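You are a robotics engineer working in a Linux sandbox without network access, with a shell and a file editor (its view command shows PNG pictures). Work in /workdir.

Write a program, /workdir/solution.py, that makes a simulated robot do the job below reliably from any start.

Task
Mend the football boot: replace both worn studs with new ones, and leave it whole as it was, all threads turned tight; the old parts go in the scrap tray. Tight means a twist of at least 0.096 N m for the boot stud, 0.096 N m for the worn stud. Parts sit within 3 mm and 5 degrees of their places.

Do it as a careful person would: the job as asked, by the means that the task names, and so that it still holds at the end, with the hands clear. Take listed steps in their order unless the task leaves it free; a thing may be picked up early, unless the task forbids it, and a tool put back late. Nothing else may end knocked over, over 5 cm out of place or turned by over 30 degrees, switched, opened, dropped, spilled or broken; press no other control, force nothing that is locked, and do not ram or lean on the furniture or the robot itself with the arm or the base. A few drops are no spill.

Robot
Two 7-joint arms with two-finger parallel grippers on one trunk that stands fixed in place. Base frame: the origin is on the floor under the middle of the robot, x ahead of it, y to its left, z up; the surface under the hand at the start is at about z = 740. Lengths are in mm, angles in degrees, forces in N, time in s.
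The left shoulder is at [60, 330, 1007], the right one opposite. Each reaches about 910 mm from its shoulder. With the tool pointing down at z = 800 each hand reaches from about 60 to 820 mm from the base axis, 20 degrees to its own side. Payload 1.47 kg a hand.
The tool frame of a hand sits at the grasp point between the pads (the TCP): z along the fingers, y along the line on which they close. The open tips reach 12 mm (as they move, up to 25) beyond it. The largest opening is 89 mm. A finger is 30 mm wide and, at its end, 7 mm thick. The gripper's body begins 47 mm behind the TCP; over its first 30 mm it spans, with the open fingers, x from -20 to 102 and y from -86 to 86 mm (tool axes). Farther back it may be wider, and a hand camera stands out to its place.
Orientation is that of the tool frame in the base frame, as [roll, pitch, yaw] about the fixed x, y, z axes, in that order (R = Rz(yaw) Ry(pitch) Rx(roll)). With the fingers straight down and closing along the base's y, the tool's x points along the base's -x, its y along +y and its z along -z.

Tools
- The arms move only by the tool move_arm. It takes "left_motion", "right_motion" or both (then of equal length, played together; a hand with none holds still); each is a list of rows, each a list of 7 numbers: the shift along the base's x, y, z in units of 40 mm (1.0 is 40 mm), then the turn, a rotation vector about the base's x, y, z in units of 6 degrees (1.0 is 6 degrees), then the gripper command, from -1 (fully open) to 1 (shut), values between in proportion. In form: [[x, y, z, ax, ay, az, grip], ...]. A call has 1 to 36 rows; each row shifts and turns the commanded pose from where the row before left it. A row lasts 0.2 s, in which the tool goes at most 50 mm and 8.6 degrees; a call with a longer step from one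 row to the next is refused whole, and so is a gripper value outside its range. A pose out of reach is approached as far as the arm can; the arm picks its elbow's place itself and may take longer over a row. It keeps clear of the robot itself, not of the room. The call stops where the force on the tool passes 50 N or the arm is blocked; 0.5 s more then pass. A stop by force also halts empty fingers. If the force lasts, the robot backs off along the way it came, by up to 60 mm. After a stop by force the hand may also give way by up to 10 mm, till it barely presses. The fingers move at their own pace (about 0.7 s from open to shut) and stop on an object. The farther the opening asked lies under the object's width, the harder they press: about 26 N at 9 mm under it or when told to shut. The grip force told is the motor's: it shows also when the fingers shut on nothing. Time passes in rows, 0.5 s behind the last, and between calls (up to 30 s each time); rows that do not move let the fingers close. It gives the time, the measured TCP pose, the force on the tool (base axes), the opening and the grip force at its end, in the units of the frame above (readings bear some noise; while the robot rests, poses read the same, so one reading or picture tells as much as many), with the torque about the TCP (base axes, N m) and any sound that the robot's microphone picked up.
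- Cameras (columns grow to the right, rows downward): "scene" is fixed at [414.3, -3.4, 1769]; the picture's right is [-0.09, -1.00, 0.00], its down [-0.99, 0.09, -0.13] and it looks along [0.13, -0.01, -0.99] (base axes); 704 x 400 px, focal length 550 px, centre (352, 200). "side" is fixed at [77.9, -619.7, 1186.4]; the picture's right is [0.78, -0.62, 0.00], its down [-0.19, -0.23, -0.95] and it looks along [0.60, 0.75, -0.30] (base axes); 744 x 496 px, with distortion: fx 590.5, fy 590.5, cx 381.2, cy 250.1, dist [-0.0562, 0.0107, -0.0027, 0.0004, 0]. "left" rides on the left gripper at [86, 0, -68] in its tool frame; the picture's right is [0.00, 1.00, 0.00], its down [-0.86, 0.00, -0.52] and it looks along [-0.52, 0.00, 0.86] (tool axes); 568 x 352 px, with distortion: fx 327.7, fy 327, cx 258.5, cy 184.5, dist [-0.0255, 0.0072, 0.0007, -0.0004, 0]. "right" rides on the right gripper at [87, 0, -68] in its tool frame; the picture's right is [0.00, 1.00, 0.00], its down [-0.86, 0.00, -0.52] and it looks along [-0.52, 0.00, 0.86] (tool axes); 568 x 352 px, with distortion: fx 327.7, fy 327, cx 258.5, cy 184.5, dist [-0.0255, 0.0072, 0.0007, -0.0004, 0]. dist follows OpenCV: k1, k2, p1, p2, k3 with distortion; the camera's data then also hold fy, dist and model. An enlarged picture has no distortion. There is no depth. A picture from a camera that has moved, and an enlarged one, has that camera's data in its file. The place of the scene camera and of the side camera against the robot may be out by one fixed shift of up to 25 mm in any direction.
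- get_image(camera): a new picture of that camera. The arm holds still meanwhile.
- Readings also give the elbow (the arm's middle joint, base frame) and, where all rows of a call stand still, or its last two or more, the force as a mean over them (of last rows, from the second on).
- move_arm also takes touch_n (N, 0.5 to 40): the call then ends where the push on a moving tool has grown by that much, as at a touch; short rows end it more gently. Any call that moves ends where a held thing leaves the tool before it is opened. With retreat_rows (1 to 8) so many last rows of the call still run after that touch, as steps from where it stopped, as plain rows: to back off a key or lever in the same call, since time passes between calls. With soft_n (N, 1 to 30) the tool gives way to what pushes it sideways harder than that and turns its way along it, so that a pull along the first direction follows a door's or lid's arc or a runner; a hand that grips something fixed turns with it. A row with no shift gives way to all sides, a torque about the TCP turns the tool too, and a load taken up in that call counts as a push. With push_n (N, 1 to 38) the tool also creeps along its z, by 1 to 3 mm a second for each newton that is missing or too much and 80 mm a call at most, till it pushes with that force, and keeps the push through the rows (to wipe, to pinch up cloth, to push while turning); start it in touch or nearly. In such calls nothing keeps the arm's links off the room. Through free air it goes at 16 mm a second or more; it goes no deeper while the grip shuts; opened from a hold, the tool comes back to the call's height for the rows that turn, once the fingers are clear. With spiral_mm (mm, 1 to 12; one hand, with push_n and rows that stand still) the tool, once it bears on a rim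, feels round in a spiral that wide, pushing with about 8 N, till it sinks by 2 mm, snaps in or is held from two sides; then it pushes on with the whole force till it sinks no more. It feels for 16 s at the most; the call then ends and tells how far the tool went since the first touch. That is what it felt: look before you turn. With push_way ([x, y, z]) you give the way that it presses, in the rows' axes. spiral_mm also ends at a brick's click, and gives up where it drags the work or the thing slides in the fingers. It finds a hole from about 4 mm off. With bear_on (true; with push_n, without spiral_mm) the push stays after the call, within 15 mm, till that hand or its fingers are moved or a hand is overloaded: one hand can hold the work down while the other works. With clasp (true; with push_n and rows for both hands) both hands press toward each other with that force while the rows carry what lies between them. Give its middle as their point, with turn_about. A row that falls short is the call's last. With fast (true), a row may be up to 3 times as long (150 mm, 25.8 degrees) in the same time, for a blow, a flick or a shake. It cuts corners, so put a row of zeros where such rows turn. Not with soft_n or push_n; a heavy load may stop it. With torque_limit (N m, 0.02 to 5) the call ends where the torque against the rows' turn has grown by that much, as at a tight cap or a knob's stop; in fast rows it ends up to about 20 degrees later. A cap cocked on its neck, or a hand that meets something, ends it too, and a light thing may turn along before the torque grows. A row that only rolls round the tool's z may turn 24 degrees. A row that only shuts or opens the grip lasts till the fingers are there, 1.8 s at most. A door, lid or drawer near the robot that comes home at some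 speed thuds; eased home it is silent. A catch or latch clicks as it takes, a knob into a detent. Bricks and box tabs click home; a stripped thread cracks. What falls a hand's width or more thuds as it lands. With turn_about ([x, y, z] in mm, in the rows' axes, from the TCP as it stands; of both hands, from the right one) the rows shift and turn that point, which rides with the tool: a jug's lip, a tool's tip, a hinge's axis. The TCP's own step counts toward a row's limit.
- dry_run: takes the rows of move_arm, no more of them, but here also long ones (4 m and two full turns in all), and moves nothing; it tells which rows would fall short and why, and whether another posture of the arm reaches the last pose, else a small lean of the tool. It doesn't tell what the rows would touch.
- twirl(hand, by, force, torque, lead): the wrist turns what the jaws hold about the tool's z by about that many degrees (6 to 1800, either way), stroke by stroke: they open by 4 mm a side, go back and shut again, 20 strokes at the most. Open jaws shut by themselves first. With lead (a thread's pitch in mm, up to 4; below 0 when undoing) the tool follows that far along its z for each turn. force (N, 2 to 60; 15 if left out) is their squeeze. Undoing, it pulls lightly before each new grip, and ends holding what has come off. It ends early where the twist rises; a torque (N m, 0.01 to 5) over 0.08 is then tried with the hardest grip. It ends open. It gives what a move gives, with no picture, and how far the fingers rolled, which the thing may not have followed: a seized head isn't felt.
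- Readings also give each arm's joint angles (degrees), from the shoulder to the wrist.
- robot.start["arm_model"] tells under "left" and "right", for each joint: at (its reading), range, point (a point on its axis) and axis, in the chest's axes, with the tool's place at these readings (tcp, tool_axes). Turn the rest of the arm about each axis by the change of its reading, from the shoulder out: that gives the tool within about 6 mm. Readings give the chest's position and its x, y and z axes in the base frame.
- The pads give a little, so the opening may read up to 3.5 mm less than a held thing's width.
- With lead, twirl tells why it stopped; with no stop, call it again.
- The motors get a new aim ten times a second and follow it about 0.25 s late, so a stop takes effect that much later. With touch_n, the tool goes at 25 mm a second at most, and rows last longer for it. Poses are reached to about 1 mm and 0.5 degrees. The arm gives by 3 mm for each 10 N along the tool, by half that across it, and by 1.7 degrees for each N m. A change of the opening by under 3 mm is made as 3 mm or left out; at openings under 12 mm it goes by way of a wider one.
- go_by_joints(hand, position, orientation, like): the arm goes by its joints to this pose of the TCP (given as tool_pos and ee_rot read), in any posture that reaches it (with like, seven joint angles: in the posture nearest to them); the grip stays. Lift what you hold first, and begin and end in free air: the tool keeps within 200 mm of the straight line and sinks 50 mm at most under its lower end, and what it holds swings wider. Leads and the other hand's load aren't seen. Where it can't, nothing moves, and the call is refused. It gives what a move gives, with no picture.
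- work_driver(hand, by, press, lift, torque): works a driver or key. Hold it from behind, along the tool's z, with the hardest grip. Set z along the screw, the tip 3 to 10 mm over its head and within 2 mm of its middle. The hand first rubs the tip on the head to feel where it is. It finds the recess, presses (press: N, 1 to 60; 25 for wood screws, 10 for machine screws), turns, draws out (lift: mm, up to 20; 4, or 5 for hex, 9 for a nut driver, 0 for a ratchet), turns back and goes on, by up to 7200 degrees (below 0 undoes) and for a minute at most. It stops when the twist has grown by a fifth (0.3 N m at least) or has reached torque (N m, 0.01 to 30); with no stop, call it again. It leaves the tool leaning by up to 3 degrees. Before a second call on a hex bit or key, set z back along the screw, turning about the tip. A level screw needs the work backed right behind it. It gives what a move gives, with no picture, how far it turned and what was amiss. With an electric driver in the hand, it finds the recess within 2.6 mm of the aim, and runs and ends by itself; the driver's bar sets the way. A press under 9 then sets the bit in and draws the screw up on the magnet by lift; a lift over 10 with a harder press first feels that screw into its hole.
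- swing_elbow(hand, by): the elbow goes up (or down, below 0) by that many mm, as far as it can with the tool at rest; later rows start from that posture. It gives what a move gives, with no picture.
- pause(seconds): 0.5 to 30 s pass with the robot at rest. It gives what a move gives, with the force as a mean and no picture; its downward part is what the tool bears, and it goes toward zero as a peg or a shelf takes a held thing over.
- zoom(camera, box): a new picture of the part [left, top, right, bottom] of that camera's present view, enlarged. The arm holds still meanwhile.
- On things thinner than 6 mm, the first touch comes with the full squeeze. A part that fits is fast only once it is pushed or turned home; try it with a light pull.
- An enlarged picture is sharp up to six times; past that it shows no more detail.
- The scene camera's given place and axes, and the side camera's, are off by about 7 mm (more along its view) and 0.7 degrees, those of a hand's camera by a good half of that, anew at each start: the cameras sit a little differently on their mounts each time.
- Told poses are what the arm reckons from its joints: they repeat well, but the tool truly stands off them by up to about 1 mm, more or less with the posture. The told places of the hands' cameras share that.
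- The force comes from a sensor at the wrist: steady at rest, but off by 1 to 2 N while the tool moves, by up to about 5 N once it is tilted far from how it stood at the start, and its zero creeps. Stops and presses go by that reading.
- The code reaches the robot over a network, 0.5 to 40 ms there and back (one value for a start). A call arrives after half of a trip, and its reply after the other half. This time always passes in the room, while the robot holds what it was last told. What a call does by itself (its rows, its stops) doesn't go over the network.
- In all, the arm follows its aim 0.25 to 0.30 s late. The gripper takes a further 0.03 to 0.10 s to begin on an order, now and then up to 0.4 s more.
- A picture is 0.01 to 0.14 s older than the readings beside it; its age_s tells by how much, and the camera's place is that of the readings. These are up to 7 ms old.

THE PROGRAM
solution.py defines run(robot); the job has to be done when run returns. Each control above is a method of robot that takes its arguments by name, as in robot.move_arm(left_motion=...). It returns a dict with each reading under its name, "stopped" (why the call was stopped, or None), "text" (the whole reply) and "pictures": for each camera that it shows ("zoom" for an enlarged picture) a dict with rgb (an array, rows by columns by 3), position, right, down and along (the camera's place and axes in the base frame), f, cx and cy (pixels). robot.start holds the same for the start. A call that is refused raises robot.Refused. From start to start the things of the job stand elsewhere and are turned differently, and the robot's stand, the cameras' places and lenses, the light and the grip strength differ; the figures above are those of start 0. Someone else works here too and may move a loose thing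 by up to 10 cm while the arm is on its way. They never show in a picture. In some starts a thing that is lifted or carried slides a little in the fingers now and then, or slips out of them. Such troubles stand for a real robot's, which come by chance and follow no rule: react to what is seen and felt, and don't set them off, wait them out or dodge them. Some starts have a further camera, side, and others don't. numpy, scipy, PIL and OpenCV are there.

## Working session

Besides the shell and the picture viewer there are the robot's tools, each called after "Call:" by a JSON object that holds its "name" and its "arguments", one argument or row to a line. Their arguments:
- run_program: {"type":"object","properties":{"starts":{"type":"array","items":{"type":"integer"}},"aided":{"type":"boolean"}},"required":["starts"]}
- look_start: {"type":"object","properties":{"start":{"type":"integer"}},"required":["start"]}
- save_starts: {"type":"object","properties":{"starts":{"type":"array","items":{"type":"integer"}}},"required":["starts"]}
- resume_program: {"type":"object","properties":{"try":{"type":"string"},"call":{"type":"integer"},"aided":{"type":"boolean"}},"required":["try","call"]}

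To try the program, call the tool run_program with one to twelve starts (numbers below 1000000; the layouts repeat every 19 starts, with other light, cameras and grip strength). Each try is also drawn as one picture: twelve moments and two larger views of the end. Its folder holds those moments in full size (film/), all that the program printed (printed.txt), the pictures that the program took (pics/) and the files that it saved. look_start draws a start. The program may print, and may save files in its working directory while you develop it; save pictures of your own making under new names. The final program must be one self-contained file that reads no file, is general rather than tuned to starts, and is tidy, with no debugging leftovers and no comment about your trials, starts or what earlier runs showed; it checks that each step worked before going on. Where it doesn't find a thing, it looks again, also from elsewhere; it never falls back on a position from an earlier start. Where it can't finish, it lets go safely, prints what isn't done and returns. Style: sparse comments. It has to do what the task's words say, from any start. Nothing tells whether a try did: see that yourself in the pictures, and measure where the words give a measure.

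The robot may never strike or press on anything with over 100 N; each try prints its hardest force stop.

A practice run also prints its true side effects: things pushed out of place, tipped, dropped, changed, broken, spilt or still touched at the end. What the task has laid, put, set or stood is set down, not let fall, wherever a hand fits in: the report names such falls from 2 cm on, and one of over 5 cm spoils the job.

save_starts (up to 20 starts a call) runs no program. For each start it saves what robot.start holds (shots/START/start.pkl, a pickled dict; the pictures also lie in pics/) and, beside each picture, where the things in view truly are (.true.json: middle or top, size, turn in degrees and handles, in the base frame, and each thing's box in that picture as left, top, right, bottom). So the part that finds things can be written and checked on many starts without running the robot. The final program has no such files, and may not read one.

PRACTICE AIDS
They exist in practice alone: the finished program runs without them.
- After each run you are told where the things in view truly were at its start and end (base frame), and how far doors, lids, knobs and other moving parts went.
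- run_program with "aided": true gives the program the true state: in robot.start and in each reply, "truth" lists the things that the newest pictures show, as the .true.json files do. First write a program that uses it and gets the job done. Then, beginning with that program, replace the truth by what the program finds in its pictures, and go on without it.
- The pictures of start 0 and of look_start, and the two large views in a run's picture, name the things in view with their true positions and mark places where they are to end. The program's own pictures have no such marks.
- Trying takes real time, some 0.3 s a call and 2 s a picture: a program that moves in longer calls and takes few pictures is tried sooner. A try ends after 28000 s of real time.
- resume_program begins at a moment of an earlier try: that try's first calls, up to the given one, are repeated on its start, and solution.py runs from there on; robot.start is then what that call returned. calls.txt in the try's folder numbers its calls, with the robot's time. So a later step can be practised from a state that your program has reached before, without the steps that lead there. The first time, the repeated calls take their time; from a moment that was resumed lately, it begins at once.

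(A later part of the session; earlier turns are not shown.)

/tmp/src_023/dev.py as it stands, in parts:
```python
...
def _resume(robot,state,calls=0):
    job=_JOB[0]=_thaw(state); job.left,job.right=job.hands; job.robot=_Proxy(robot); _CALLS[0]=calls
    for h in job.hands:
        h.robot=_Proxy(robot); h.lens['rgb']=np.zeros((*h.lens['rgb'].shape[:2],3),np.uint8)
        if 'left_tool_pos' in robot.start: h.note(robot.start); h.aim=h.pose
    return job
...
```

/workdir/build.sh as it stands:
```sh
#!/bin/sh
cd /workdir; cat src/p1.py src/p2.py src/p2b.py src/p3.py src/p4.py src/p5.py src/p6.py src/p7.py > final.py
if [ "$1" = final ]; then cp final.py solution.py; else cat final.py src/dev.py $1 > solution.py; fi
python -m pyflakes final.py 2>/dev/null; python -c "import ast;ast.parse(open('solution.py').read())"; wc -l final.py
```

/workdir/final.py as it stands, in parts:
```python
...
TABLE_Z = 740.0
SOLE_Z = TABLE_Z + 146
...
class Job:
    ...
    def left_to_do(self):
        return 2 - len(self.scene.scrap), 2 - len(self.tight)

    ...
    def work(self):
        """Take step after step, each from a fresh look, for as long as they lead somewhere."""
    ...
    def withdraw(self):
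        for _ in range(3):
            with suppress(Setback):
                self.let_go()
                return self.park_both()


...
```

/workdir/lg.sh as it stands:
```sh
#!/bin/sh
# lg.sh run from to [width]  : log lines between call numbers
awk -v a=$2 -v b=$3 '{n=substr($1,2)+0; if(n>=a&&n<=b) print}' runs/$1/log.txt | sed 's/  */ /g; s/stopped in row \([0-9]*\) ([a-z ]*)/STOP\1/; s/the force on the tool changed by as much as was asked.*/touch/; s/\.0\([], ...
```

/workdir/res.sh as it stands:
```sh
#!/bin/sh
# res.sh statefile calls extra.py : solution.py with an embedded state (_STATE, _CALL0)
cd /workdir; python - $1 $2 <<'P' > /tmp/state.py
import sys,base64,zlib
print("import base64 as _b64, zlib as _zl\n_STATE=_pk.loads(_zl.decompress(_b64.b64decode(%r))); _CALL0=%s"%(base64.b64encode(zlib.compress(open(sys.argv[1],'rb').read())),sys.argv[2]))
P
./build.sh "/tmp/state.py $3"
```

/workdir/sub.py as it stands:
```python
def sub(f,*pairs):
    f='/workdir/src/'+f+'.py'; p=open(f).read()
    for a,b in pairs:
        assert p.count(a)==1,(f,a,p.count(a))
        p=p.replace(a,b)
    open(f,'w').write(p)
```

```bash
cd /workdir && python - <<'E'
from sub import sub
sub('p5',("""        heights = (TABLE_Z + 90, SOLE_Z + 110, SOLE_Z + 170)
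        for z, (back, up, aside) in itertools.chain(
                itertools.product(heights, ((0, 0, 0), (0, 50, 0), (110, 0, 0), (110, 70, 0))),
                itertools.product(heights, ((60, 0, 90), (90, 40, 160), (30, 110, 60)))):
""","""        direct = itertools.product((TABLE_Z + 90, SOLE_Z + 110, SOLE_Z + 170),
                                   ((0, 0, 0), (0, 50, 0), (110, 0, 0), (110, 70, 0)))
        roundabout = itertools.product((TABLE_Z + 90, SOLE_Z + 45), ((60, 0, 90), (0, 60, 120)))
        for z, (back, up, aside) in itertools.chain(direct, roundabout):
"""))
E
./build.sh; time python t26.py '[99,68,138,220,100,279,193]'; cat > /tmp/extra73.py <<'E'
def run(robot):
    job=_resume(robot,_STATE,_CALL0)
    try:
        job.work()
    finally:
        job.withdraw()
    print(job.left_to_do())
E
ls runs/025_start73/s*.pkl; cat src/dev.py; ./lg.sh 025_start73 285 330 160
```

```text
1543 final.py
7 0 Counter({'ok12': 2, 'ok24': 2, 'ok56': 2, 'ok36': 1})

runs/025_start73/s100.pkl
runs/025_start73/s149.pkl
runs/025_start73/s188.pkl
runs/025_start73/s219.pkl
runs/025_start73/s245.pkl
runs/025_start73/s264.pkl
runs/025_start73/s281.pkl
runs/025_start73/s305.pkl
runs/025_start73/s404.pkl
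runs/025_start73/s504.pkl
runs/025_start73/s54.pkl
runs/025_start73/s606.pkl
runs/025_start73/s702.pkl
runs/025_start73/s801.pkl
runs/025_start73/s906.pkl
runs/025_start73/s926.pkl


# ======== DEV LOGGING (not in final) ========
import pickle as _pk, time as _time, functools as _ft
_LOG=open('log.txt','w',buffering=1); _N=[0]; _CALLS=[0]; _T=[0.0]; _JOB=[None]; _TRUTH=[None]
def _log(*a): print('[%d t%.0f]'%(_CALLS[0],_T[0]),*a,file=_LOG)
def _fp(P): return 'None' if P is None else '(%.1f %.1f %.1f|tilt %.1f hd %.0f x %.0f)'%(*P.p,angle_between(P.axis,UP),heading(P.axis),heading(P.R[:,0]))
class _Proxy:
    def __init__(s,r): s._r=r; s.start=r.start; s.Refused=r.Refused
    def __getattr__(s,n):
        f=getattr(s._r,n)
        def g(**k):
            _CALLS[0]+=1
            try: r=f(**k)
            except s.Refused as e: _log('REFUSED',n,k,e); raise
            if r.get('truth'): _TRUTH[0]=r['truth']
            if 't' in r and n!='get_image':
                _T[0]=r['t']; h=k.get('hand') or ('left' if 'left_motion' in k else 'right')
                hand=[x for x in _JOB[0].hands if x.side==h][0]
                extra=[l for l in r['text'].split('\n') if not l.startswith(('t:','left_','right_','chest ','left joints','right joints','stopped','stops so'))]
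                o={a:b for a,b in k.items() if a not in('hand','left_motion','right_motion','position','orientation','like','push_way')}
                dq=np.round(np.array(r[h+'_joint angles'])-k['like']).astype(int).tolist() if 'like' in k else ''
                _log('   ',n[:5],h[0],r[h+'_tool_pos'],'e',np.round(r[h+'_tool_pos']-hand.aim.p,1).tolist(),'g',r[h+'_finger_gap'],'F',r[h+'_contact_force'],'q',np.round(r[h+'_joint angles']).astype(int).tolist(),dq,o or '',r['stopped'] or '',' / '.join(extra))
            return r
        return g
_CLS={c.__name__:c for c in (Pose,Stud,Scene,Hand,Arm,Job)}
def _plain(x):
    if type(x).__name__ in _CLS: return {'_c':type(x).__name__,**{k:_plain(v) for k,v in vars(x).items() if k not in('robot','_last','left','right','views')}}
    if isinstance(x,Shape): return {'_s':x is NEW_STUD}
    if isinstance(x,dict): return {k:(np.zeros((*v.shape[:2],0)) if k=='rgb' else _plain(v)) for k,v in x.items()}
    if isinstance(x,(list,tuple)): return type(x)(map(_plain,x))
    return x
def _thaw(x):
    if isinstance(x,dict):
        if '_s' in x: return NEW_STUD if x['_s'] else WORN_STUD
        d={k:_thaw(v) for k,v in x.items() if k!='_c'}
        if '_c' not in x: return d
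        o=object.__new__(_CLS[x['_c']]); vars(o).update(d)
        if x['_c']=='Stud': o.views=[]
        return o
    if isinstance(x,(list,tuple)): return type(x)(map(_thaw,x))
    return x
def _resume(robot,state,calls=0):
    job=_JOB[0]=_thaw(state); job.left,job.right=job.hands; job.robot=_Proxy(robot); _CALLS[0]=calls
    for h in job.hands:
        h.robot=_Proxy(robot); h.lens['rgb']=np.zeros((*h.lens['rgb'].shape[:2],3),np.uint8)
        if 'left_tool_pos' in robot.start: h.note(robot.start); h.aim=h.pose
    return job
def _true(p,r=14):
    t=_TRUTH[0] or []; t=t['things'] if isinstance(t,dict) else t
    return ['%s/%s'%(np.round(np.array(x['centre'])-p,1).tolist(),x.get('tilt')) for x in t if 'centre' in x and 'stud' in x['name'] and distance(x['centre'],p)<r] or ''
def _trace(cls,names):
    for n in names:
        def mk(f,n=n):
            @_ft.wraps(f)
            def g(self,*a,**k):
                if n in('insert','next_step','tighten'): _pk.dump(_plain(self),open('s%d.pkl'%_CALLS[0],'wb'))
                _log('>',n,*[x.side if isinstance(x,Hand) else _fp(x.pose) if isinstance(x,Stud) else x for x in a if isinstance(x,(Hand,Stud,int,np.integer))])
                try: return f(self,*a,**k)
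                except Setback as e: _log('! SETBACK in',n,e); raise
            return g
        setattr(cls,n,mk(getattr(cls,n)))
_trace(Job,'calibrate find_loose confirm pick_loose set_down put_on_table scrap insert unscrew tighten move_over fetch_new fetch_worn next_step'.split())
def _save(view,shape,pose,tag,match):
    im=view.rgb.copy(); pts,_=shape.visible(pose.inverse@view.camera.p)
    for u in view.project(pose@pts): cv2.circle(im,tuple((u*16).astype(int).tolist()),14,(255,0,255),-1,cv2.LINE_AA,4)
    _N[0]+=1; name='o%03d_%s'%(_N[0],tag); cv2.putText(im,'%.2f'%match,(5,340),0,.7,(255,255,0),2); cv2.imwrite(name+'.jpg',im[...,::-1]); return name
_search=search
def search(view,shape,near,stances,*a):
    fits=_search(view,shape,near,stances,*a); pose,m=fits[0]
    if len(stances)==1 and shape is not SOCKET: return fits
    tag='new' if shape is NEW_STUD else 'worn' if shape is WORN_STUD else 'block' if shape is BLOCK else 'tray' if shape is TRAY else 'socket'
    name=_save(view,shape,pose,tag,m); _log('  search',name,_fp(pose),'m %.2f'%m,'near',np.round(near,1).tolist(),_true(pose@(UP*6.5)) if 'new'==tag else '')
    _pk.dump((cv2.imencode('.png',view.rgb)[1],view.camera.p,view.camera.R,view.f,view.centre,view.wood,near,stances,a,pose.p,pose.R),open(name+'.pkl','wb'))
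    return fits
_idf=Job.identify
def _idf2(self,hand,shape,places,known=None):
    s=_idf(self,hand,shape,places,known); _log('  IDENT',hand.side[0],'known' if known else 'first',s and _fp(s.pose),s and 'views %s'%[round(s.fit_in(v,6)[1],2) for v in s.views]); return s
Job.identify=_idf2
_snap=Hand.snap
def _snap2(self,*a): self._last=_snap(self,*a); return self._last
Hand.snap=_snap2
_lag=Hand.look_at_grip
def _lag2(self):
    before=self.held.pose; r=_lag(self); v=self._last
    m=refine([v],self.held.shape,self.held.pose,(.01,)*3,(.01,)*3)[1]; name=_save(v,self.held.shape,self.held.pose,'grip',m)
    _log('  grip',name,_fp(before),'->',_fp(self.held.pose),'m %.2f'%m,_true(self.pose@self.held.pose@(UP*6.5)))
    _pk.dump((cv2.imencode('.png',v.rgb)[1],v.camera.p,v.camera.R,v.f,v.centre,v.wood,before.p,before.R,self.gap,self.held.shape is WORN_STUD),open(name+'.pkl','wb')); return r
Hand.look_at_grip=_lag2
_fm=fit_mount
def fit_mount(view):
    m,q=_fm(view); _log('  mount',m.p.round(1),'q %.2f'%q); return m,q
_lm=Job.locate_mouth
def _lm2(self,hand,tool,near):
    p=_lm(self,hand,tool,near); _log('  MOUTH',p.round(1),'near',near.round(1)); self._mouth=p; return p
Job.locate_mouth=_lm2
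_tt=Job.thread_takes
def _tt2(self,hand,tool):
    r=_tt(self,hand,tool); _log('  PECK',r,'tip-mouth',(hand.pose@hand.held.pose@(UP*-SHANK)-self._mouth).round(1)); return r
Job.thread_takes=_tt2
_lt=Job.look_in_tray
def _lt2(self,hand):
    _lt(self,hand); s=self.scene; _log('= TRAY',_fp(s.tray),[(s.tray.inverse@x.middle).round(0).tolist() for x in s.scrap])
Job.look_in_tray=_lt2
_sv=Job.survey
def _sv2(self):
    _sv(self); s=self.scene; _log('= survey',*['%s %s'%(n,p and '%.0f %.0f %.0f'%(*p.p[:2],heading(p.R[:,0]))) for n,p in (('boot',s.boot),('tray',s.tray),('block',s.block),('card',s.card))])
Job.survey=_sv2
_pg=plan_grasp
def plan_grasp(hand,scene,stud,socket=None):
    t=_time.time(); g=_pg(hand,scene,stud,socket)
    _log('  plan',hand.side,None if g is None else '%s gap %.0f cost %.1f fits %s grip %s'%(_fp(g.tool),g.gap,g.cost,g.fits,_fp(g.tool.inverse@stud.pose)),'%.1fs'%(_time.time()-t)); return g
_init=Job.__init__
def _init2(self,robot): _JOB[0]=self; _init(self,robot)
Job.__init__=_init2
_run=run
def run(robot):
    t=_time.time()
    try: _run(_Proxy(robot))
    finally: _log('real %.0f cpu %.0f'%(_time.time()-t,_time.process_time()))
[285 t886] move_ r [449.9,-170,1099.6] e [-0.1,0,-0.4] g 30.0 F [0.7,0.1,-0.3] q [22,-11,0,107,0,84,-158] 
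[287 t886] search o083_new (602.8 -153.8 750.4|tilt 105.7 hd 71 x -107) m 0.59 near [606,-146,749] 
[287 t886] IDENT r first (602.8 -153.8 750.4|tilt 105.7 hd 71 x -107) views [0.59]
[287 t886] > confirm (602.8 -153.8 750.4|tilt 105.7 hd 71 x -107)
[288 t893] go_by r [612.8,-258.8,1016.2] e [0.1,1,0.2] g 30.0 F [0.4,0.1,-0.5] q [11,16,-4,89,1,75,92] [3,0,-4,0,1,0,-1] 
[289 t893] search o084_new (600.5 -150.1 750.4|tilt 105.5 hd 70 x -107) m 0.74 near [604,-149.9,749] 
[289 t893] IDENT r known (600.6 -150.2 750.4|tilt 105.5 hd 70 x -107) views [0.59,0.74]
[289 t893] plan left (597.3 -149.2 770.1|tilt 144.0 hd 40 x -140) gap 30 cost 23.8 fits False grip (10.1 -2.9 17.0|tilt 45.0 hd 137 x -11) 6.7s
[289 t893] plan right None 8.3s
[289 t893] > pick_loose left (600.6 -150.2 750.4|tilt 105.5 hd 70 x -107)
[289 t893] plan left (597.3 -149.2 770.1|tilt 144.0 hd 40 x -140) gap 30 cost 23.8 fits False grip (10.1 -2.9 17.0|tilt 45.0 hd 137 x -11) 5.6s
[290 t907] move_ l [470.5,289.1,1090.1] e [0.5,-0.9,0.1] g 29.2 F [-0.4,0.4,-0.3] q [6,-13,-1,110,0,82,-154] 
[291 t908] move_ r [612.7,-258.8,1016.2] e [-0.1,0,0] g 30.0 F [0.5,0.1,-0.5] q [11,16,-4,89,1,75,92] 
[292 t914] go_by r [469.6,-289.8,1090] e [-0.4,0.2,0] g 30.0 F [0.3,0.2,-0.4] q [8,-13,-2,111,-1,82,-154] [3,0,-2,0,-1,0,1] 
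[292 t914] ! SETBACK in pick_loose the left hand has no free way
[292 t914] ! SETBACK in fetch_new the left hand has no free way
[292 t914] ! SETBACK in next_step the left hand has no free way
[293 t915] move_ l [471.2,288.5,1090.1] e [0.7,-0.6,0] g 29.2 F [0,0.2,-0.4] q [6,-13,-1,110,0,82,-154] 
[294 t916] go_by l [450.3,169.4,1100.1] e [0.3,-0.6,0.1] g 29.2 F [-0.2,0.1,-0.2] q [23,-11,0,106,0,84,-158] [0,0,0,0,0,0,0] 
[296 t917] go_by l [470.7,289.9,1090.1] e [0.7,-0.1,0.1] g 29.2 F [0,0.1,-0.2] q [6,-13,0,110,0,83,-154] [0,0,0,0,0,0,0] 
[297 t919] go_by r [449.6,-169.1,1099.8] e [-0.4,0.9,-0.2] g 30.0 F [0.2,0.2,-0.3] q [22,-11,0,107,0,84,-157] [0,0,0,0,0,0,0] 
[299 t919] search o085_tray (612.0 211.1 0.3|tilt 0.0 hd 102 x 5) m 0.89 near [616.7,211.7,752] 
[300 t919] search o086_block (628.7 -260.0 -0.2|tilt 0.0 hd 133 x 178) m 0.78 near [628.9,-261.1,752] 
[301 t919] = survey boot 610 -1 0 tray 612 211 5 block 629 -260 178 card 744 116 -4
[302 t923] move_ r [449.5,-169,1099.7] e [-0.1,0.1,-0.1] g 30.0 F [0.1,0,-0.5] q [22,-11,0,107,0,84,-157] 
[303 t924] go_by r [470,-290.9,1090.1] e [0,-0.9,0.1] g 30.0 F [0.4,0,-0.3] q [6,-13,-1,110,0,83,-155] [1,0,-1,0,0,0,0] 
[304 t926] go_by l [575.2,70.3,1056] e [0.2,1.3,0] g 29.2 F [-0.3,0,-0.5] q [26,20,2,76,-1,84,-153] [-1,0,2,0,-1,0,0] 
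[305 t926] search o087_new (580.8 99.7 894.9|tilt 2.6 hd 53 x 15) m 0.39 near [588.5,96,900.4] 
[305 t926] search o088_socket (588.4 97.4 893.2|tilt 0.0 hd -150 x -0) m 0.84 near [588.5,96,892.4] 
[305 t926] > next_step
[305 t926] > fetch_new
[305 t926] > find_loose 1
[306 t928] move_ l [574.9,70.1,1056.1] e [-0.3,-0.2,0.1] g 29.2 F [-0.1,0.1,0.1] q [26,20,2,76,-1,84,-153] 
[307 t930] go_by l [469.9,290.5,1089.8] e [-0.1,0.5,-0.2] g 29.2 F [-0.3,-0.1,-0.3] q [7,-13,-1,110,0,83,-154] [1,0,-1,0,0,0,0] 
[308 t931] move_ r [470.6,-290.9,1090.1] e [0.6,0,0] g 30.0 F [0.3,0.2,-0.1] q [6,-13,-1,110,0,83,-155] 
[309 t933] go_by r [450.1,-170.9,1100.3] e [0.1,-0.9,0.3] g 30.0 F [0.5,0,-0.1] q [22,-11,0,107,0,84,-158] [0,0,0,0,0,0,0] 
[311 t933] search o089_new (602.7 -153.9 750.4|tilt 105.9 hd 72 x -107) m 0.61 near [606,-146,749] 
[311 t933] IDENT r first (602.7 -153.9 750.4|tilt 105.9 hd 72 x -107) views [0.61]
[311 t933] > confirm (602.7 -153.9 750.4|tilt 105.9 hd 72 x -107)
[312 t936] move_ r [450.2,-170.7,1100.3] e [0.1,0.2,0] g 30.0 F [0.3,0.1,-0.1] q [22,-11,0,106,0,84,-158] 
[313 t942] go_by r [613,-259.7,1016.4] e [0.1,0.2,0.4] g 30.0 F [0.4,0.3,-0.4] q [8,16,-1,89,0,76,92] [1,0,-1,0,0,0,0] 
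[314 t942] search o090_new (600.5 -150.4 750.4|tilt 105.7 hd 70 x -107) m 0.74 near [603.9,-150.1,749] 
[314 t942] IDENT r known (600.5 -150.5 750.4|tilt 105.6 hd 70 x -107) views [0.61,0.74]
[314 t942] plan left None 3.8s
[314 t942] plan right None 3.8s
[315 t957] go_by r [470,-289.6,1090.2] e [0,0.4,0.2] g 30.0 F [0.3,0.6,-0.6] q [6,-13,0,110,0,82,-154] [0,0,0,0,0,0,0] 
[316 t958] go_by l [450.2,169.6,1099.9] e [0.2,-0.4,-0.1] g 29.2 F [-0.1,0.5,-0.1] q [22,-11,0,106,0,84,-158] [-1,0,0,0,0,0,0] 
[318 t958] search o091_new (650.8 16.5 891.6|tilt 43.5 hd 158 x 168) m 0.34 near [644.4,25.2,895] 
[318 t958] IDENT l first None None
[319 t958] search o092_new (650.4 16.4 891.5|tilt 44.3 hd 159 x 166) m 0.34 near [647,5.7,895] 
[319 t958] IDENT l first None None
[320 t958] search o093_new (580.3 -28.3 891.4|tilt 1.1 hd 165 x -0) m 0.82 near [593.7,-38.5,895] 
[320 t958] IDENT l first (580.3 -28.3 891.4|tilt 1.1 hd 165 x -0) views [0.82]
[320 t958] > confirm (580.3 -28.3 891.4|tilt 1.1 hd 165 x -0)
[321 t963] go_by l [470.5,289.3,1090.3] e [0.5,-0.7,0.3] g 29.2 F [0,-0.4,0] q [6,-13,0,110,0,82,-154] [0,0,0,0,0,0,0] 
[322 t970] go_by r [507.6,-110.4,1015.9] e [0.3,0.1,-0.1] g 30.0 F [0.5,-0.1,-0.6] q [26,4,1,104,0,72,157] [-1,0,1,0,0,0,0] 
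[323 t970] search o094_new (576.7 -30.2 896.5|tilt 2.3 hd -150 x -1) m 0.79 near [576.2,-32.8,901.4] 
[323 t970] search o095_new (580.1 -26.4 891.5|tilt 2.5 hd -149 x -1) m 0.80 near [580.6,-27.9,895] 
[323 t970] IDENT r known (579.8 -26.7 892.0|tilt 2.6 hd -149 x -1) views [0.82,0.81]
[324 t974] go_by r [620.6,-270.4,999.7] e [0.6,-0.4,-0.3] g 30.0 F [0.4,0.1,-0.3] q [7,17,-1,90,0,73,96] [1,0,-1,0,0,0,0] 
[326 t974] search o096_new (590.4 -80.1 894.1|tilt 86.9 hd -177 x -174) m 0.41 near [585.7,-68.8,895] 
[326 t974] IDENT r first None None
[327 t974] search o097_new (666.3 -96.5 895.5|tilt 100.7 hd 178 x 7) m 0.33 near [656.1,-108.4,895] 
[327 t974] IDENT r first None None
[328 t974] search o098_new (677.4 126.9 748.0|tilt 86.1 hd -4 x -12) m 0.40 near [688,116,749] 
[328 t974] search o099_new (657.1 -83.8 894.5|tilt 88.4 hd 167 x 138) m 0.29 near [657.2,-97.4,895] 
[328 t974] IDENT r first None None
[329 t974] search o100_new (224.2 52.0 745.1|tilt 37.8 hd 180 x -179) m 0.25 near [216,62,749] 
[329 t974] IDENT r first None None
[330 t974] search o101_new (223.9 91.5 745.2|tilt 38.2 hd 179 x 177) m 0.28 near [218,80,749] 
[330 t974] IDENT r first None None
real	0m7.568s
user	0m14.498s
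sys	0m0.056s
```

```bash
cd /workdir && ./res.sh runs/025_start73/s305.pkl 305 /tmp/extra73.py
```

```text
1543 final.py
```

Call:
{"name": "resume_program", "arguments": {
  "try": "025_start73",
  "call": 305
}}

```text
start 73: the program ran to its end; ended at 1743 s after 397 calls; force stops 0; side effects: none; picture: runs/027_start73/film.png
truly, at the start (base frame, mm): boot stud middle [619.0, -197.0, 749.0], turned -10.0 degrees; boot stud middle [630.0, 98.0, 899.0], turned -90.0 degrees; boot stud middle [577.0, -27.0, 899.0], turned -90.0 degrees; boot stud middle [656.0, -259.0, 764.0], turned 88.0 degrees; boot stud middle [584.0, -83.0, 899.0], turned -90.0 degrees; boot stud middle [640.0, -83.0, 899.0], turned -90.0 degrees; worn stud middle [587.0, 98.0, 896.0], turned -90.0 degrees; worn stud middle [639.0, -27.0, 896.0], turned -90.0 degrees; scrap tray top [608.0, 210.0, 744.0], turned -85.0 degrees; football boot middle [608.0, 1.0, 816.0], turned -90.0 degrees; scrap tray middle [608.0, 210.0, 752.0], turned -85.0 degrees
truly, at the end (base frame, mm): boot stud middle [587.0, 98.0, 899.0], turned -104.0 degrees; boot stud middle [630.0, 98.0, 899.0], turned -90.0 degrees; boot stud middle [577.0, -27.0, 899.0], turned -90.0 degrees; boot stud middle [639.0, -27.0, 899.0], turned -180.0 degrees; boot stud middle [584.0, -83.0, 899.0], turned -90.0 degrees; boot stud middle [640.0, -83.0, 899.0], turned -90.0 degrees; worn stud middle [633.0, 208.0, 753.0], turned -102.0 degrees; worn stud middle [587.0, 206.0, 753.0], turned 149.0 degrees; scrap tray top [609.0, 210.0, 744.0], turned -85.0 degrees; stud block middle [626.0, -258.0, 749.0], turned -92.0 degrees; scrap tray middle [609.0, 210.0, 752.0], turned -85.0 degrees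; football boot middle [608.0, 1.0, 816.0], turned -90.0 degrees
Setback: a stud slipped from the right hand
Setback: go_by_joints was refused: it found no way there; nothing moved
Setback: the stud looks different from every side
Setback: a stud slipped from the right hand
Setback: a stud slipped from the left hand
(0, 0)
```

```bash
cd /workdir && ./build.sh && grep -n -E "SETBACK|REFUSED|plan |> |grip |IDENT . known" runs/027_start73/log.txt | cut -c1-260 | head -120
```

```text
1543 final.py
13:[318 t942] > next_step
14:[318 t942] > fetch_new
15:[318 t942] > find_loose 1
21:[323 t947] > confirm (602.4 -153.5 750.4|tilt 106.2 hd 72 x -107)
24:[325 t955]   IDENT r known (600.3 -150.0 750.4|tilt 105.6 hd 70 x -108) views [0.59, 0.74]
25:[325 t955]   plan left None 4.4s
26:[325 t955]   plan right (599.1 -153.4 770.3|tilt 150.0 hd 70 x -110) gap 32 cost 13.9 fits False grip (6.8 0.0 19.0|tilt 44.4 hd -180 x -1) 0.8s
27:[325 t955] > pick_loose right (600.3 -150.0 750.4|tilt 105.6 hd 70 x -108)
28:[325 t955]   plan right (599.1 -153.4 770.3|tilt 150.0 hd 70 x -110) gap 32 cost 13.9 fits False grip (6.8 0.0 19.0|tilt 44.4 hd -180 x -1) 0.8s
34:[330 t967]   IDENT r known (599.6 -152.1 750.6|tilt 113.8 hd 69 x -109) views [0.59, 0.74, 0.91]
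35:[330 t967]   plan right (599.4 -152.6 770.3|tilt 150.0 hd 69 x -111) gap 32 cost 14.1 fits False grip (9.4 0.0 17.3|tilt 36.2 hd 180 x -1) 0.8s
42:[337 t976]   grip o008_grip (8.8 -0.0 17.1|tilt 36.2 hd 180 x -1) -> (9.7 -0.1 16.9|tilt 41.5 hd 180 x -2) m 0.97 
43:[337 t976] > insert right 0
44:[337 t976] > put_on_table right
45:[337 t976] > set_down right
52:[344 t990]   grip o009_grip (9.7 -0.1 16.9|tilt 41.5 hd 180 x -2) -> (8.9 0.0 16.9|tilt 41.5 hd 179 x -7) m 0.88 
71:[363 t1017] > next_step
72:[363 t1017] > fetch_new
73:[363 t1017] > find_loose 1
80:[369 t1024] > confirm (452.6 -62.3 750.5|tilt 105.1 hd -69 x 108)
83:[371 t1032]   IDENT r known (448.6 -58.4 750.7|tilt 105.8 hd -69 x 109) views [0.66, 0.65]
84:[371 t1032]   plan left (453.8 -72.3 767.6|tilt 180.0 hd 0 x -69) gap 32 cost 3.2 fits True grip (-14.8 0.0 16.9|tilt 74.2 hd -0 x -178) 1.5s
85:[371 t1032]   plan right (453.8 -72.2 767.1|tilt 177.0 hd 111 x -69) gap 32 cost 2.6 fits True grip (-13.9 -0.0 17.1|tilt 77.2 hd -0 x -178) 1.2s
86:[371 t1032] > pick_loose right (448.6 -58.4 750.7|tilt 105.8 hd -69 x 109)
87:[371 t1032]   plan right (453.8 -72.2 767.1|tilt 177.0 hd 111 x -69) gap 32 cost 2.6 fits True grip (-13.9 -0.0 17.1|tilt 77.2 hd -0 x -178) 1.2s
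92:[375 t1040]   IDENT r known (449.5 -60.0 750.2|tilt 104.2 hd -69 x 109) views [0.66, 0.65, 0.74]
93:[375 t1040]   plan right (454.8 -73.8 766.9|tilt 177.0 hd 111 x -69) gap 32 cost 2.4 fits True grip (-13.9 0.0 17.4|tilt 78.8 hd -0 x -178) 1.2s
100:[382 t1050]   grip o017_grip (-13.4 0.0 17.0|tilt 78.8 hd -0 x -179) -> (-13.0 0.1 16.9|tilt 76.7 hd -1 x 177) m 0.78 
101:[382 t1050] > insert right 0
111:[391 t1065]   grip o020_grip (-13.0 0.1 16.9|tilt 76.7 hd -1 x 177) -> (-11.9 0.2 12.0|tilt 72.3 hd -1 x -117) m 0.60 
112:[391 t1065] > put_on_table right
113:[391 t1065] > set_down right
118:[396 t1076]   grip o021_grip (-11.9 0.2 12.0|tilt 72.3 hd -1 x -117) -> (-11.3 -0.1 11.5|tilt 71.6 hd 1 x -116) m 0.59 
136:[414 t1100] > next_step
137:[414 t1100] > fetch_new
138:[414 t1100] > find_loose 1
145:[420 t1106] > confirm (459.1 -61.5 750.5|tilt 105.9 hd -98 x 81)
149:[423 t1114]   IDENT r known (455.7 -56.9 750.5|tilt 106.4 hd -98 x 80) views [0.7, 0.62]
150:[423 t1114]   plan left (453.8 -71.7 767.3|tilt 180.0 hd 0 x -98) gap 32 cost 3.0 fits True grip (-14.8 -0.0 16.9|tilt 73.6 hd -0 x -178) 1.2s
151:[423 t1114]   plan right (453.8 -71.7 767.3|tilt 180.0 hd 0 x -98) gap 32 cost 2.9 fits True grip (-14.8 -0.0 16.9|tilt 73.6 hd -0 x -178) 1.3s
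152:[423 t1114] > pick_loose right (455.7 -56.9 750.5|tilt 106.4 hd -98 x 80)
153:[423 t1114]   plan right (453.8 -71.7 767.3|tilt 180.0 hd 0 x -98) gap 32 cost 2.9 fits True grip (-14.8 -0.0 16.9|tilt 73.6 hd -0 x -178) 1.2s
158:[427 t1124]   IDENT r known (456.1 -59.2 750.7|tilt 105.8 hd -97 x 82) views [0.7, 0.62, 0.77]
159:[427 t1124]   plan right (454.2 -73.9 767.7|tilt 180.0 hd 0 x -97) gap 32 cost 2.5 fits True grip (-14.8 0.0 16.9|tilt 74.2 hd -0 x -179) 1.1s
166:[434 t1134]   grip o029_grip (-14.6 0.0 16.5|tilt 74.2 hd -0 x -178) -> (-14.1 -0.0 16.6|tilt 73.5 hd 0 x -178) m 0.72 
167:[434 t1134] > insert right 0
171:[437 t1139] ! SETBACK in insert a stud slipped from the right hand
172:[437 t1139] ! SETBACK in fetch_new a stud slipped from the right hand
173:[437 t1139] ! SETBACK in next_step a stud slipped from the right hand
189:[453 t1160] > next_step
190:[453 t1160] > fetch_new
191:[453 t1160] > find_loose 1
198:[459 t1166] > confirm (561.2 -134.7 750.6|tilt 108.8 hd -156 x 20)
201:[461 t1174]   IDENT r known (558.9 -130.3 750.6|tilt 106.0 hd -156 x 24) views [0.7, 0.66]
202:[461 t1174]   plan left (552.5 -134.3 770.3|tilt 150.0 hd 54 x -126) gap 36 cost 21.7 fits False grip (3.8 -2.9 20.5|tilt 100.2 hd 29 x -27) 3.8s
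203:[461 t1174]   plan right (552.5 -134.3 770.3|tilt 150.0 hd 54 x -126) gap 36 cost 21.8 fits False grip (3.8 -2.9 20.5|tilt 100.2 hd 29 x -27) 3.8s
204:[461 t1174] > pick_loose left (558.9 -130.3 750.6|tilt 106.0 hd -156 x 24)
205:[461 t1174]   plan left (552.5 -134.3 770.3|tilt 150.0 hd 54 x -126) gap 36 cost 21.7 fits False grip (3.8 -2.9 20.5|tilt 100.2 hd 29 x -27) 3.7s
210:[466 t1198] REFUSED go_by_joints {'hand': 'left', 'position': [475.78946404328417, -239.24756327701505, 930.9847706754774], 'like': [53.882382770203264, 55.9807787725625, 0.0, 38.969813317448114, 0.005873880403953535, 83.0309213463824, -71.91991516417794],
211:[466 t1198] ! SETBACK in pick_loose go_by_joints was refused: it found no way there; nothing moved
212:[466 t1198] ! SETBACK in fetch_new go_by_joints was refused: it found no way there; nothing moved
213:[466 t1198] ! SETBACK in next_step go_by_joints was refused: it found no way there; nothing moved
226:[479 t1211] > next_step
227:[479 t1211] > fetch_new
228:[479 t1211] > find_loose 1
234:[484 t1216] > confirm (560.8 -134.8 750.6|tilt 109.3 hd -157 x 19)
237:[486 t1224]   IDENT r known (558.7 -130.7 750.4|tilt 106.4 hd -156 x 23) views [0.72, 0.64]
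238:[486 t1224]   plan left (544.8 -136.9 769.0|tilt 132.0 hd 24 x 24) gap 32 cost 16.3 fits False grip (-3.6 0.0 23.8|tilt 121.6 hd -180 x 180) 1.4s
239:[486 t1224]   plan right (553.0 -137.4 770.3|tilt 150.0 hd 84 x -96) gap 36 cost 21.8 fits False grip (3.7 -5.0 20.8|tilt 89.7 hd 56 x -34) 4.2s
240:[486 t1224] > pick_loose left (558.7 -130.7 750.4|tilt 106.4 hd -156 x 23)
241:[486 t1224]   plan left (544.8 -136.9 769.0|tilt 132.0 hd 24 x 24) gap 32 cost 16.3 fits False grip (-3.6 0.0 23.8|tilt 121.6 hd -180 x 180) 1.4s
249:[492 t1249]   IDENT l known (556.1 -133.2 750.7|tilt 105.0 hd -156 x 21) views [0.72, 0.64, 0.75]
250:[492 t1249]   plan left (545.9 -137.7 770.3|tilt 150.0 hd 24 x -156) gap 32 cost 14.4 fits False grip (0.1 -0.0 22.5|tilt 105.0 hd -0 x -2) 1.1s
258:[499 t1264]   IDENT l known (557.9 -132.2 750.9|tilt 106.0 hd -155 x 25) views [0.64, 0.75, 0.85]
259:[499 t1264]   plan left (544.5 -138.3 769.0|tilt 132.0 hd 25 x 25) gap 32 cost 16.1 fits False grip (-3.6 0.0 23.1|tilt 122.0 hd 180 x -180) 1.4s
267:[506 t1279]   IDENT l known (556.2 -133.7 751.1|tilt 104.8 hd -156 x 23) views [0.75, 0.85, 0.75]
268:[506 t1279]   plan left (546.1 -138.0 770.3|tilt 150.0 hd 24 x -156) gap 32 cost 14.3 fits False grip (0.1 0.0 22.1|tilt 105.2 hd -0 x -1) 1.1s
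276:[513 t1294]   IDENT l known (557.4 -132.3 750.2|tilt 106.1 hd -156 x 26) views [0.85, 0.75, 0.86]
277:[513 t1294]   plan left (545.5 -137.7 769.7|tilt 138.0 hd 24 x -156) gap 32 cost 14.8 fits False grip (3.4 -0.0 23.2|tilt 115.9 hd -0 x 1) 1.0s
281:[516 t1298]   IDENT l known (557.7 -132.5 750.6|tilt 106.6 hd -156 x 25) views [0.75, 0.86, 0.84]
282:[516 t1298] ! SETBACK in pick_loose the stud looks different from every side
283:[516 t1298] ! SETBACK in fetch_new the stud looks different from every side
284:[516 t1298] ! SETBACK in next_step the stud looks different from every side
300:[532 t1317] > next_step
301:[532 t1317] > fetch_new
302:[532 t1317] > find_loose 1
308:[537 t1321] > confirm (560.9 -134.8 750.6|tilt 108.8 hd -157 x 20)
312:[540 t1330]   IDENT r known (558.6 -130.7 750.6|tilt 106.2 hd -156 x 23) views [0.73, 0.65]
313:[540 t1330]   plan left (550.4 -137.2 770.0|tilt 156.0 hd 54 x -126) gap 36 cost 23.3 fits False grip (-1.2 -2.9 21.8|tilt 94.8 hd 29 x -40) 4.7s
314:[540 t1330]   plan right (552.9 -137.3 770.3|tilt 150.0 hd 84 x -96) gap 36 cost 21.8 fits False grip (3.7 -5.0 20.6|tilt 90.0 hd 56 x -34) 4.0s
315:[540 t1330] > pick_loose right (558.6 -130.7 750.6|tilt 106.2 hd -156 x 23)
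316:[540 t1330]   plan right (552.9 -137.3 770.3|tilt 150.0 hd 84 x -96) gap 36 cost 21.8 fits False grip (3.7 -5.0 20.6|tilt 90.0 hd 56 x -34) 4.1s
323:[545 t1350]   IDENT r known (557.7 -132.7 750.4|tilt 105.1 hd -156 x 24) views [0.73, 0.65, 0.76]
324:[545 t1350]   plan right (552.2 -137.0 770.3|tilt 150.0 hd 84 x -96) gap 36 cost 21.4 fits False grip (5.7 -5.0 19.7|tilt 90.9 hd 57 x -31) 3.8s
331:[552 t1364]   grip o056_grip (5.9 -3.3 22.3|tilt 91.3 hd 57 x -30) -> (5.6 -5.9 23.0|tilt 96.2 hd 55 x -34) m 0.68 
332:[552 t1364] > insert right 0
333:[552 t1364] > put_on_table right
334:[552 t1364] > set_down right
339:[556 t1371] ! SETBACK in set_down a stud slipped from the right hand
340:[556 t1371] ! SETBACK in put_on_table a stud slipped from the right hand
341:[556 t1371] ! SETBACK in insert a stud slipped from the right hand
342:[556 t1371] ! SETBACK in fetch_new a stud slipped from the right hand
343:[556 t1371] ! SETBACK in next_step a stud slipped from the right hand
359:[572 t1394] > next_step
360:[572 t1394] > fetch_new
361:[572 t1394] > find_loose 1
369:[579 t1402] > confirm (443.8 -234.1 750.7|tilt 105.9 hd 97 x -81)
373:[582 t1412]   IDENT r known (444.0 -231.5 750.5|tilt 105.9 hd 97 x -80) views [0.64, 0.66]
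374:[582 t1412]   plan left (442.1 -216.8 766.9|tilt 177.0 hd -83 x 97) gap 32 cost 3.3 fits True grip (-13.9 0.0 17.1|tilt 77.1 hd -0 x 177) 1.2s
375:[582 t1412]   plan right (442.0 -216.8 767.4|tilt 180.0 hd 0 x 97) gap 32 cost 3.4 fits True grip (-14.8 0.0 16.9|tilt 74.1 hd -0 x 178) 1.3s
376:[582 t1412] > pick_loose left (444.0 -231.5 750.5|tilt 105.9 hd 97 x -80)
377:[582 t1412]   plan left (442.1 -216.8 766.9|tilt 177.0 hd -83 x 97) gap 32 cost 3.3 fits True grip (-13.9 0.0 17.1|tilt 77.1 hd -0 x 177) 1.3s
383:[587 t1432]   IDENT l known (441.0 -233.8 751.1|tilt 105.4 hd 97 x -83) views [0.64, 0.66, 0.78]
384:[587 t1432]   plan left (439.1 -219.2 767.5|tilt 177.0 hd -83 x 97) gap 32 cost 2.5 fits True grip (-13.9 0.0 17.1|tilt 77.6 hd -0 x -179) 1.1s
391:[594 t1442]   grip o064_grip (-13.8 -0.0 16.7|tilt 77.5 hd 0 x -179) -> (-12.7 -0.1 17.5|tilt 76.0 hd 1 x -175) m 0.83 
392:[594 t1442] > insert left 0
396:[597 t1448] ! SETBACK in insert a stud slipped from the left hand
397:[597 t1448] ! SETBACK in fetch_new a stud slipped from the left hand
398:[597 t1448] ! SETBACK in next_step a stud slipped from the left hand
412:[611 t1468] > next_step
```

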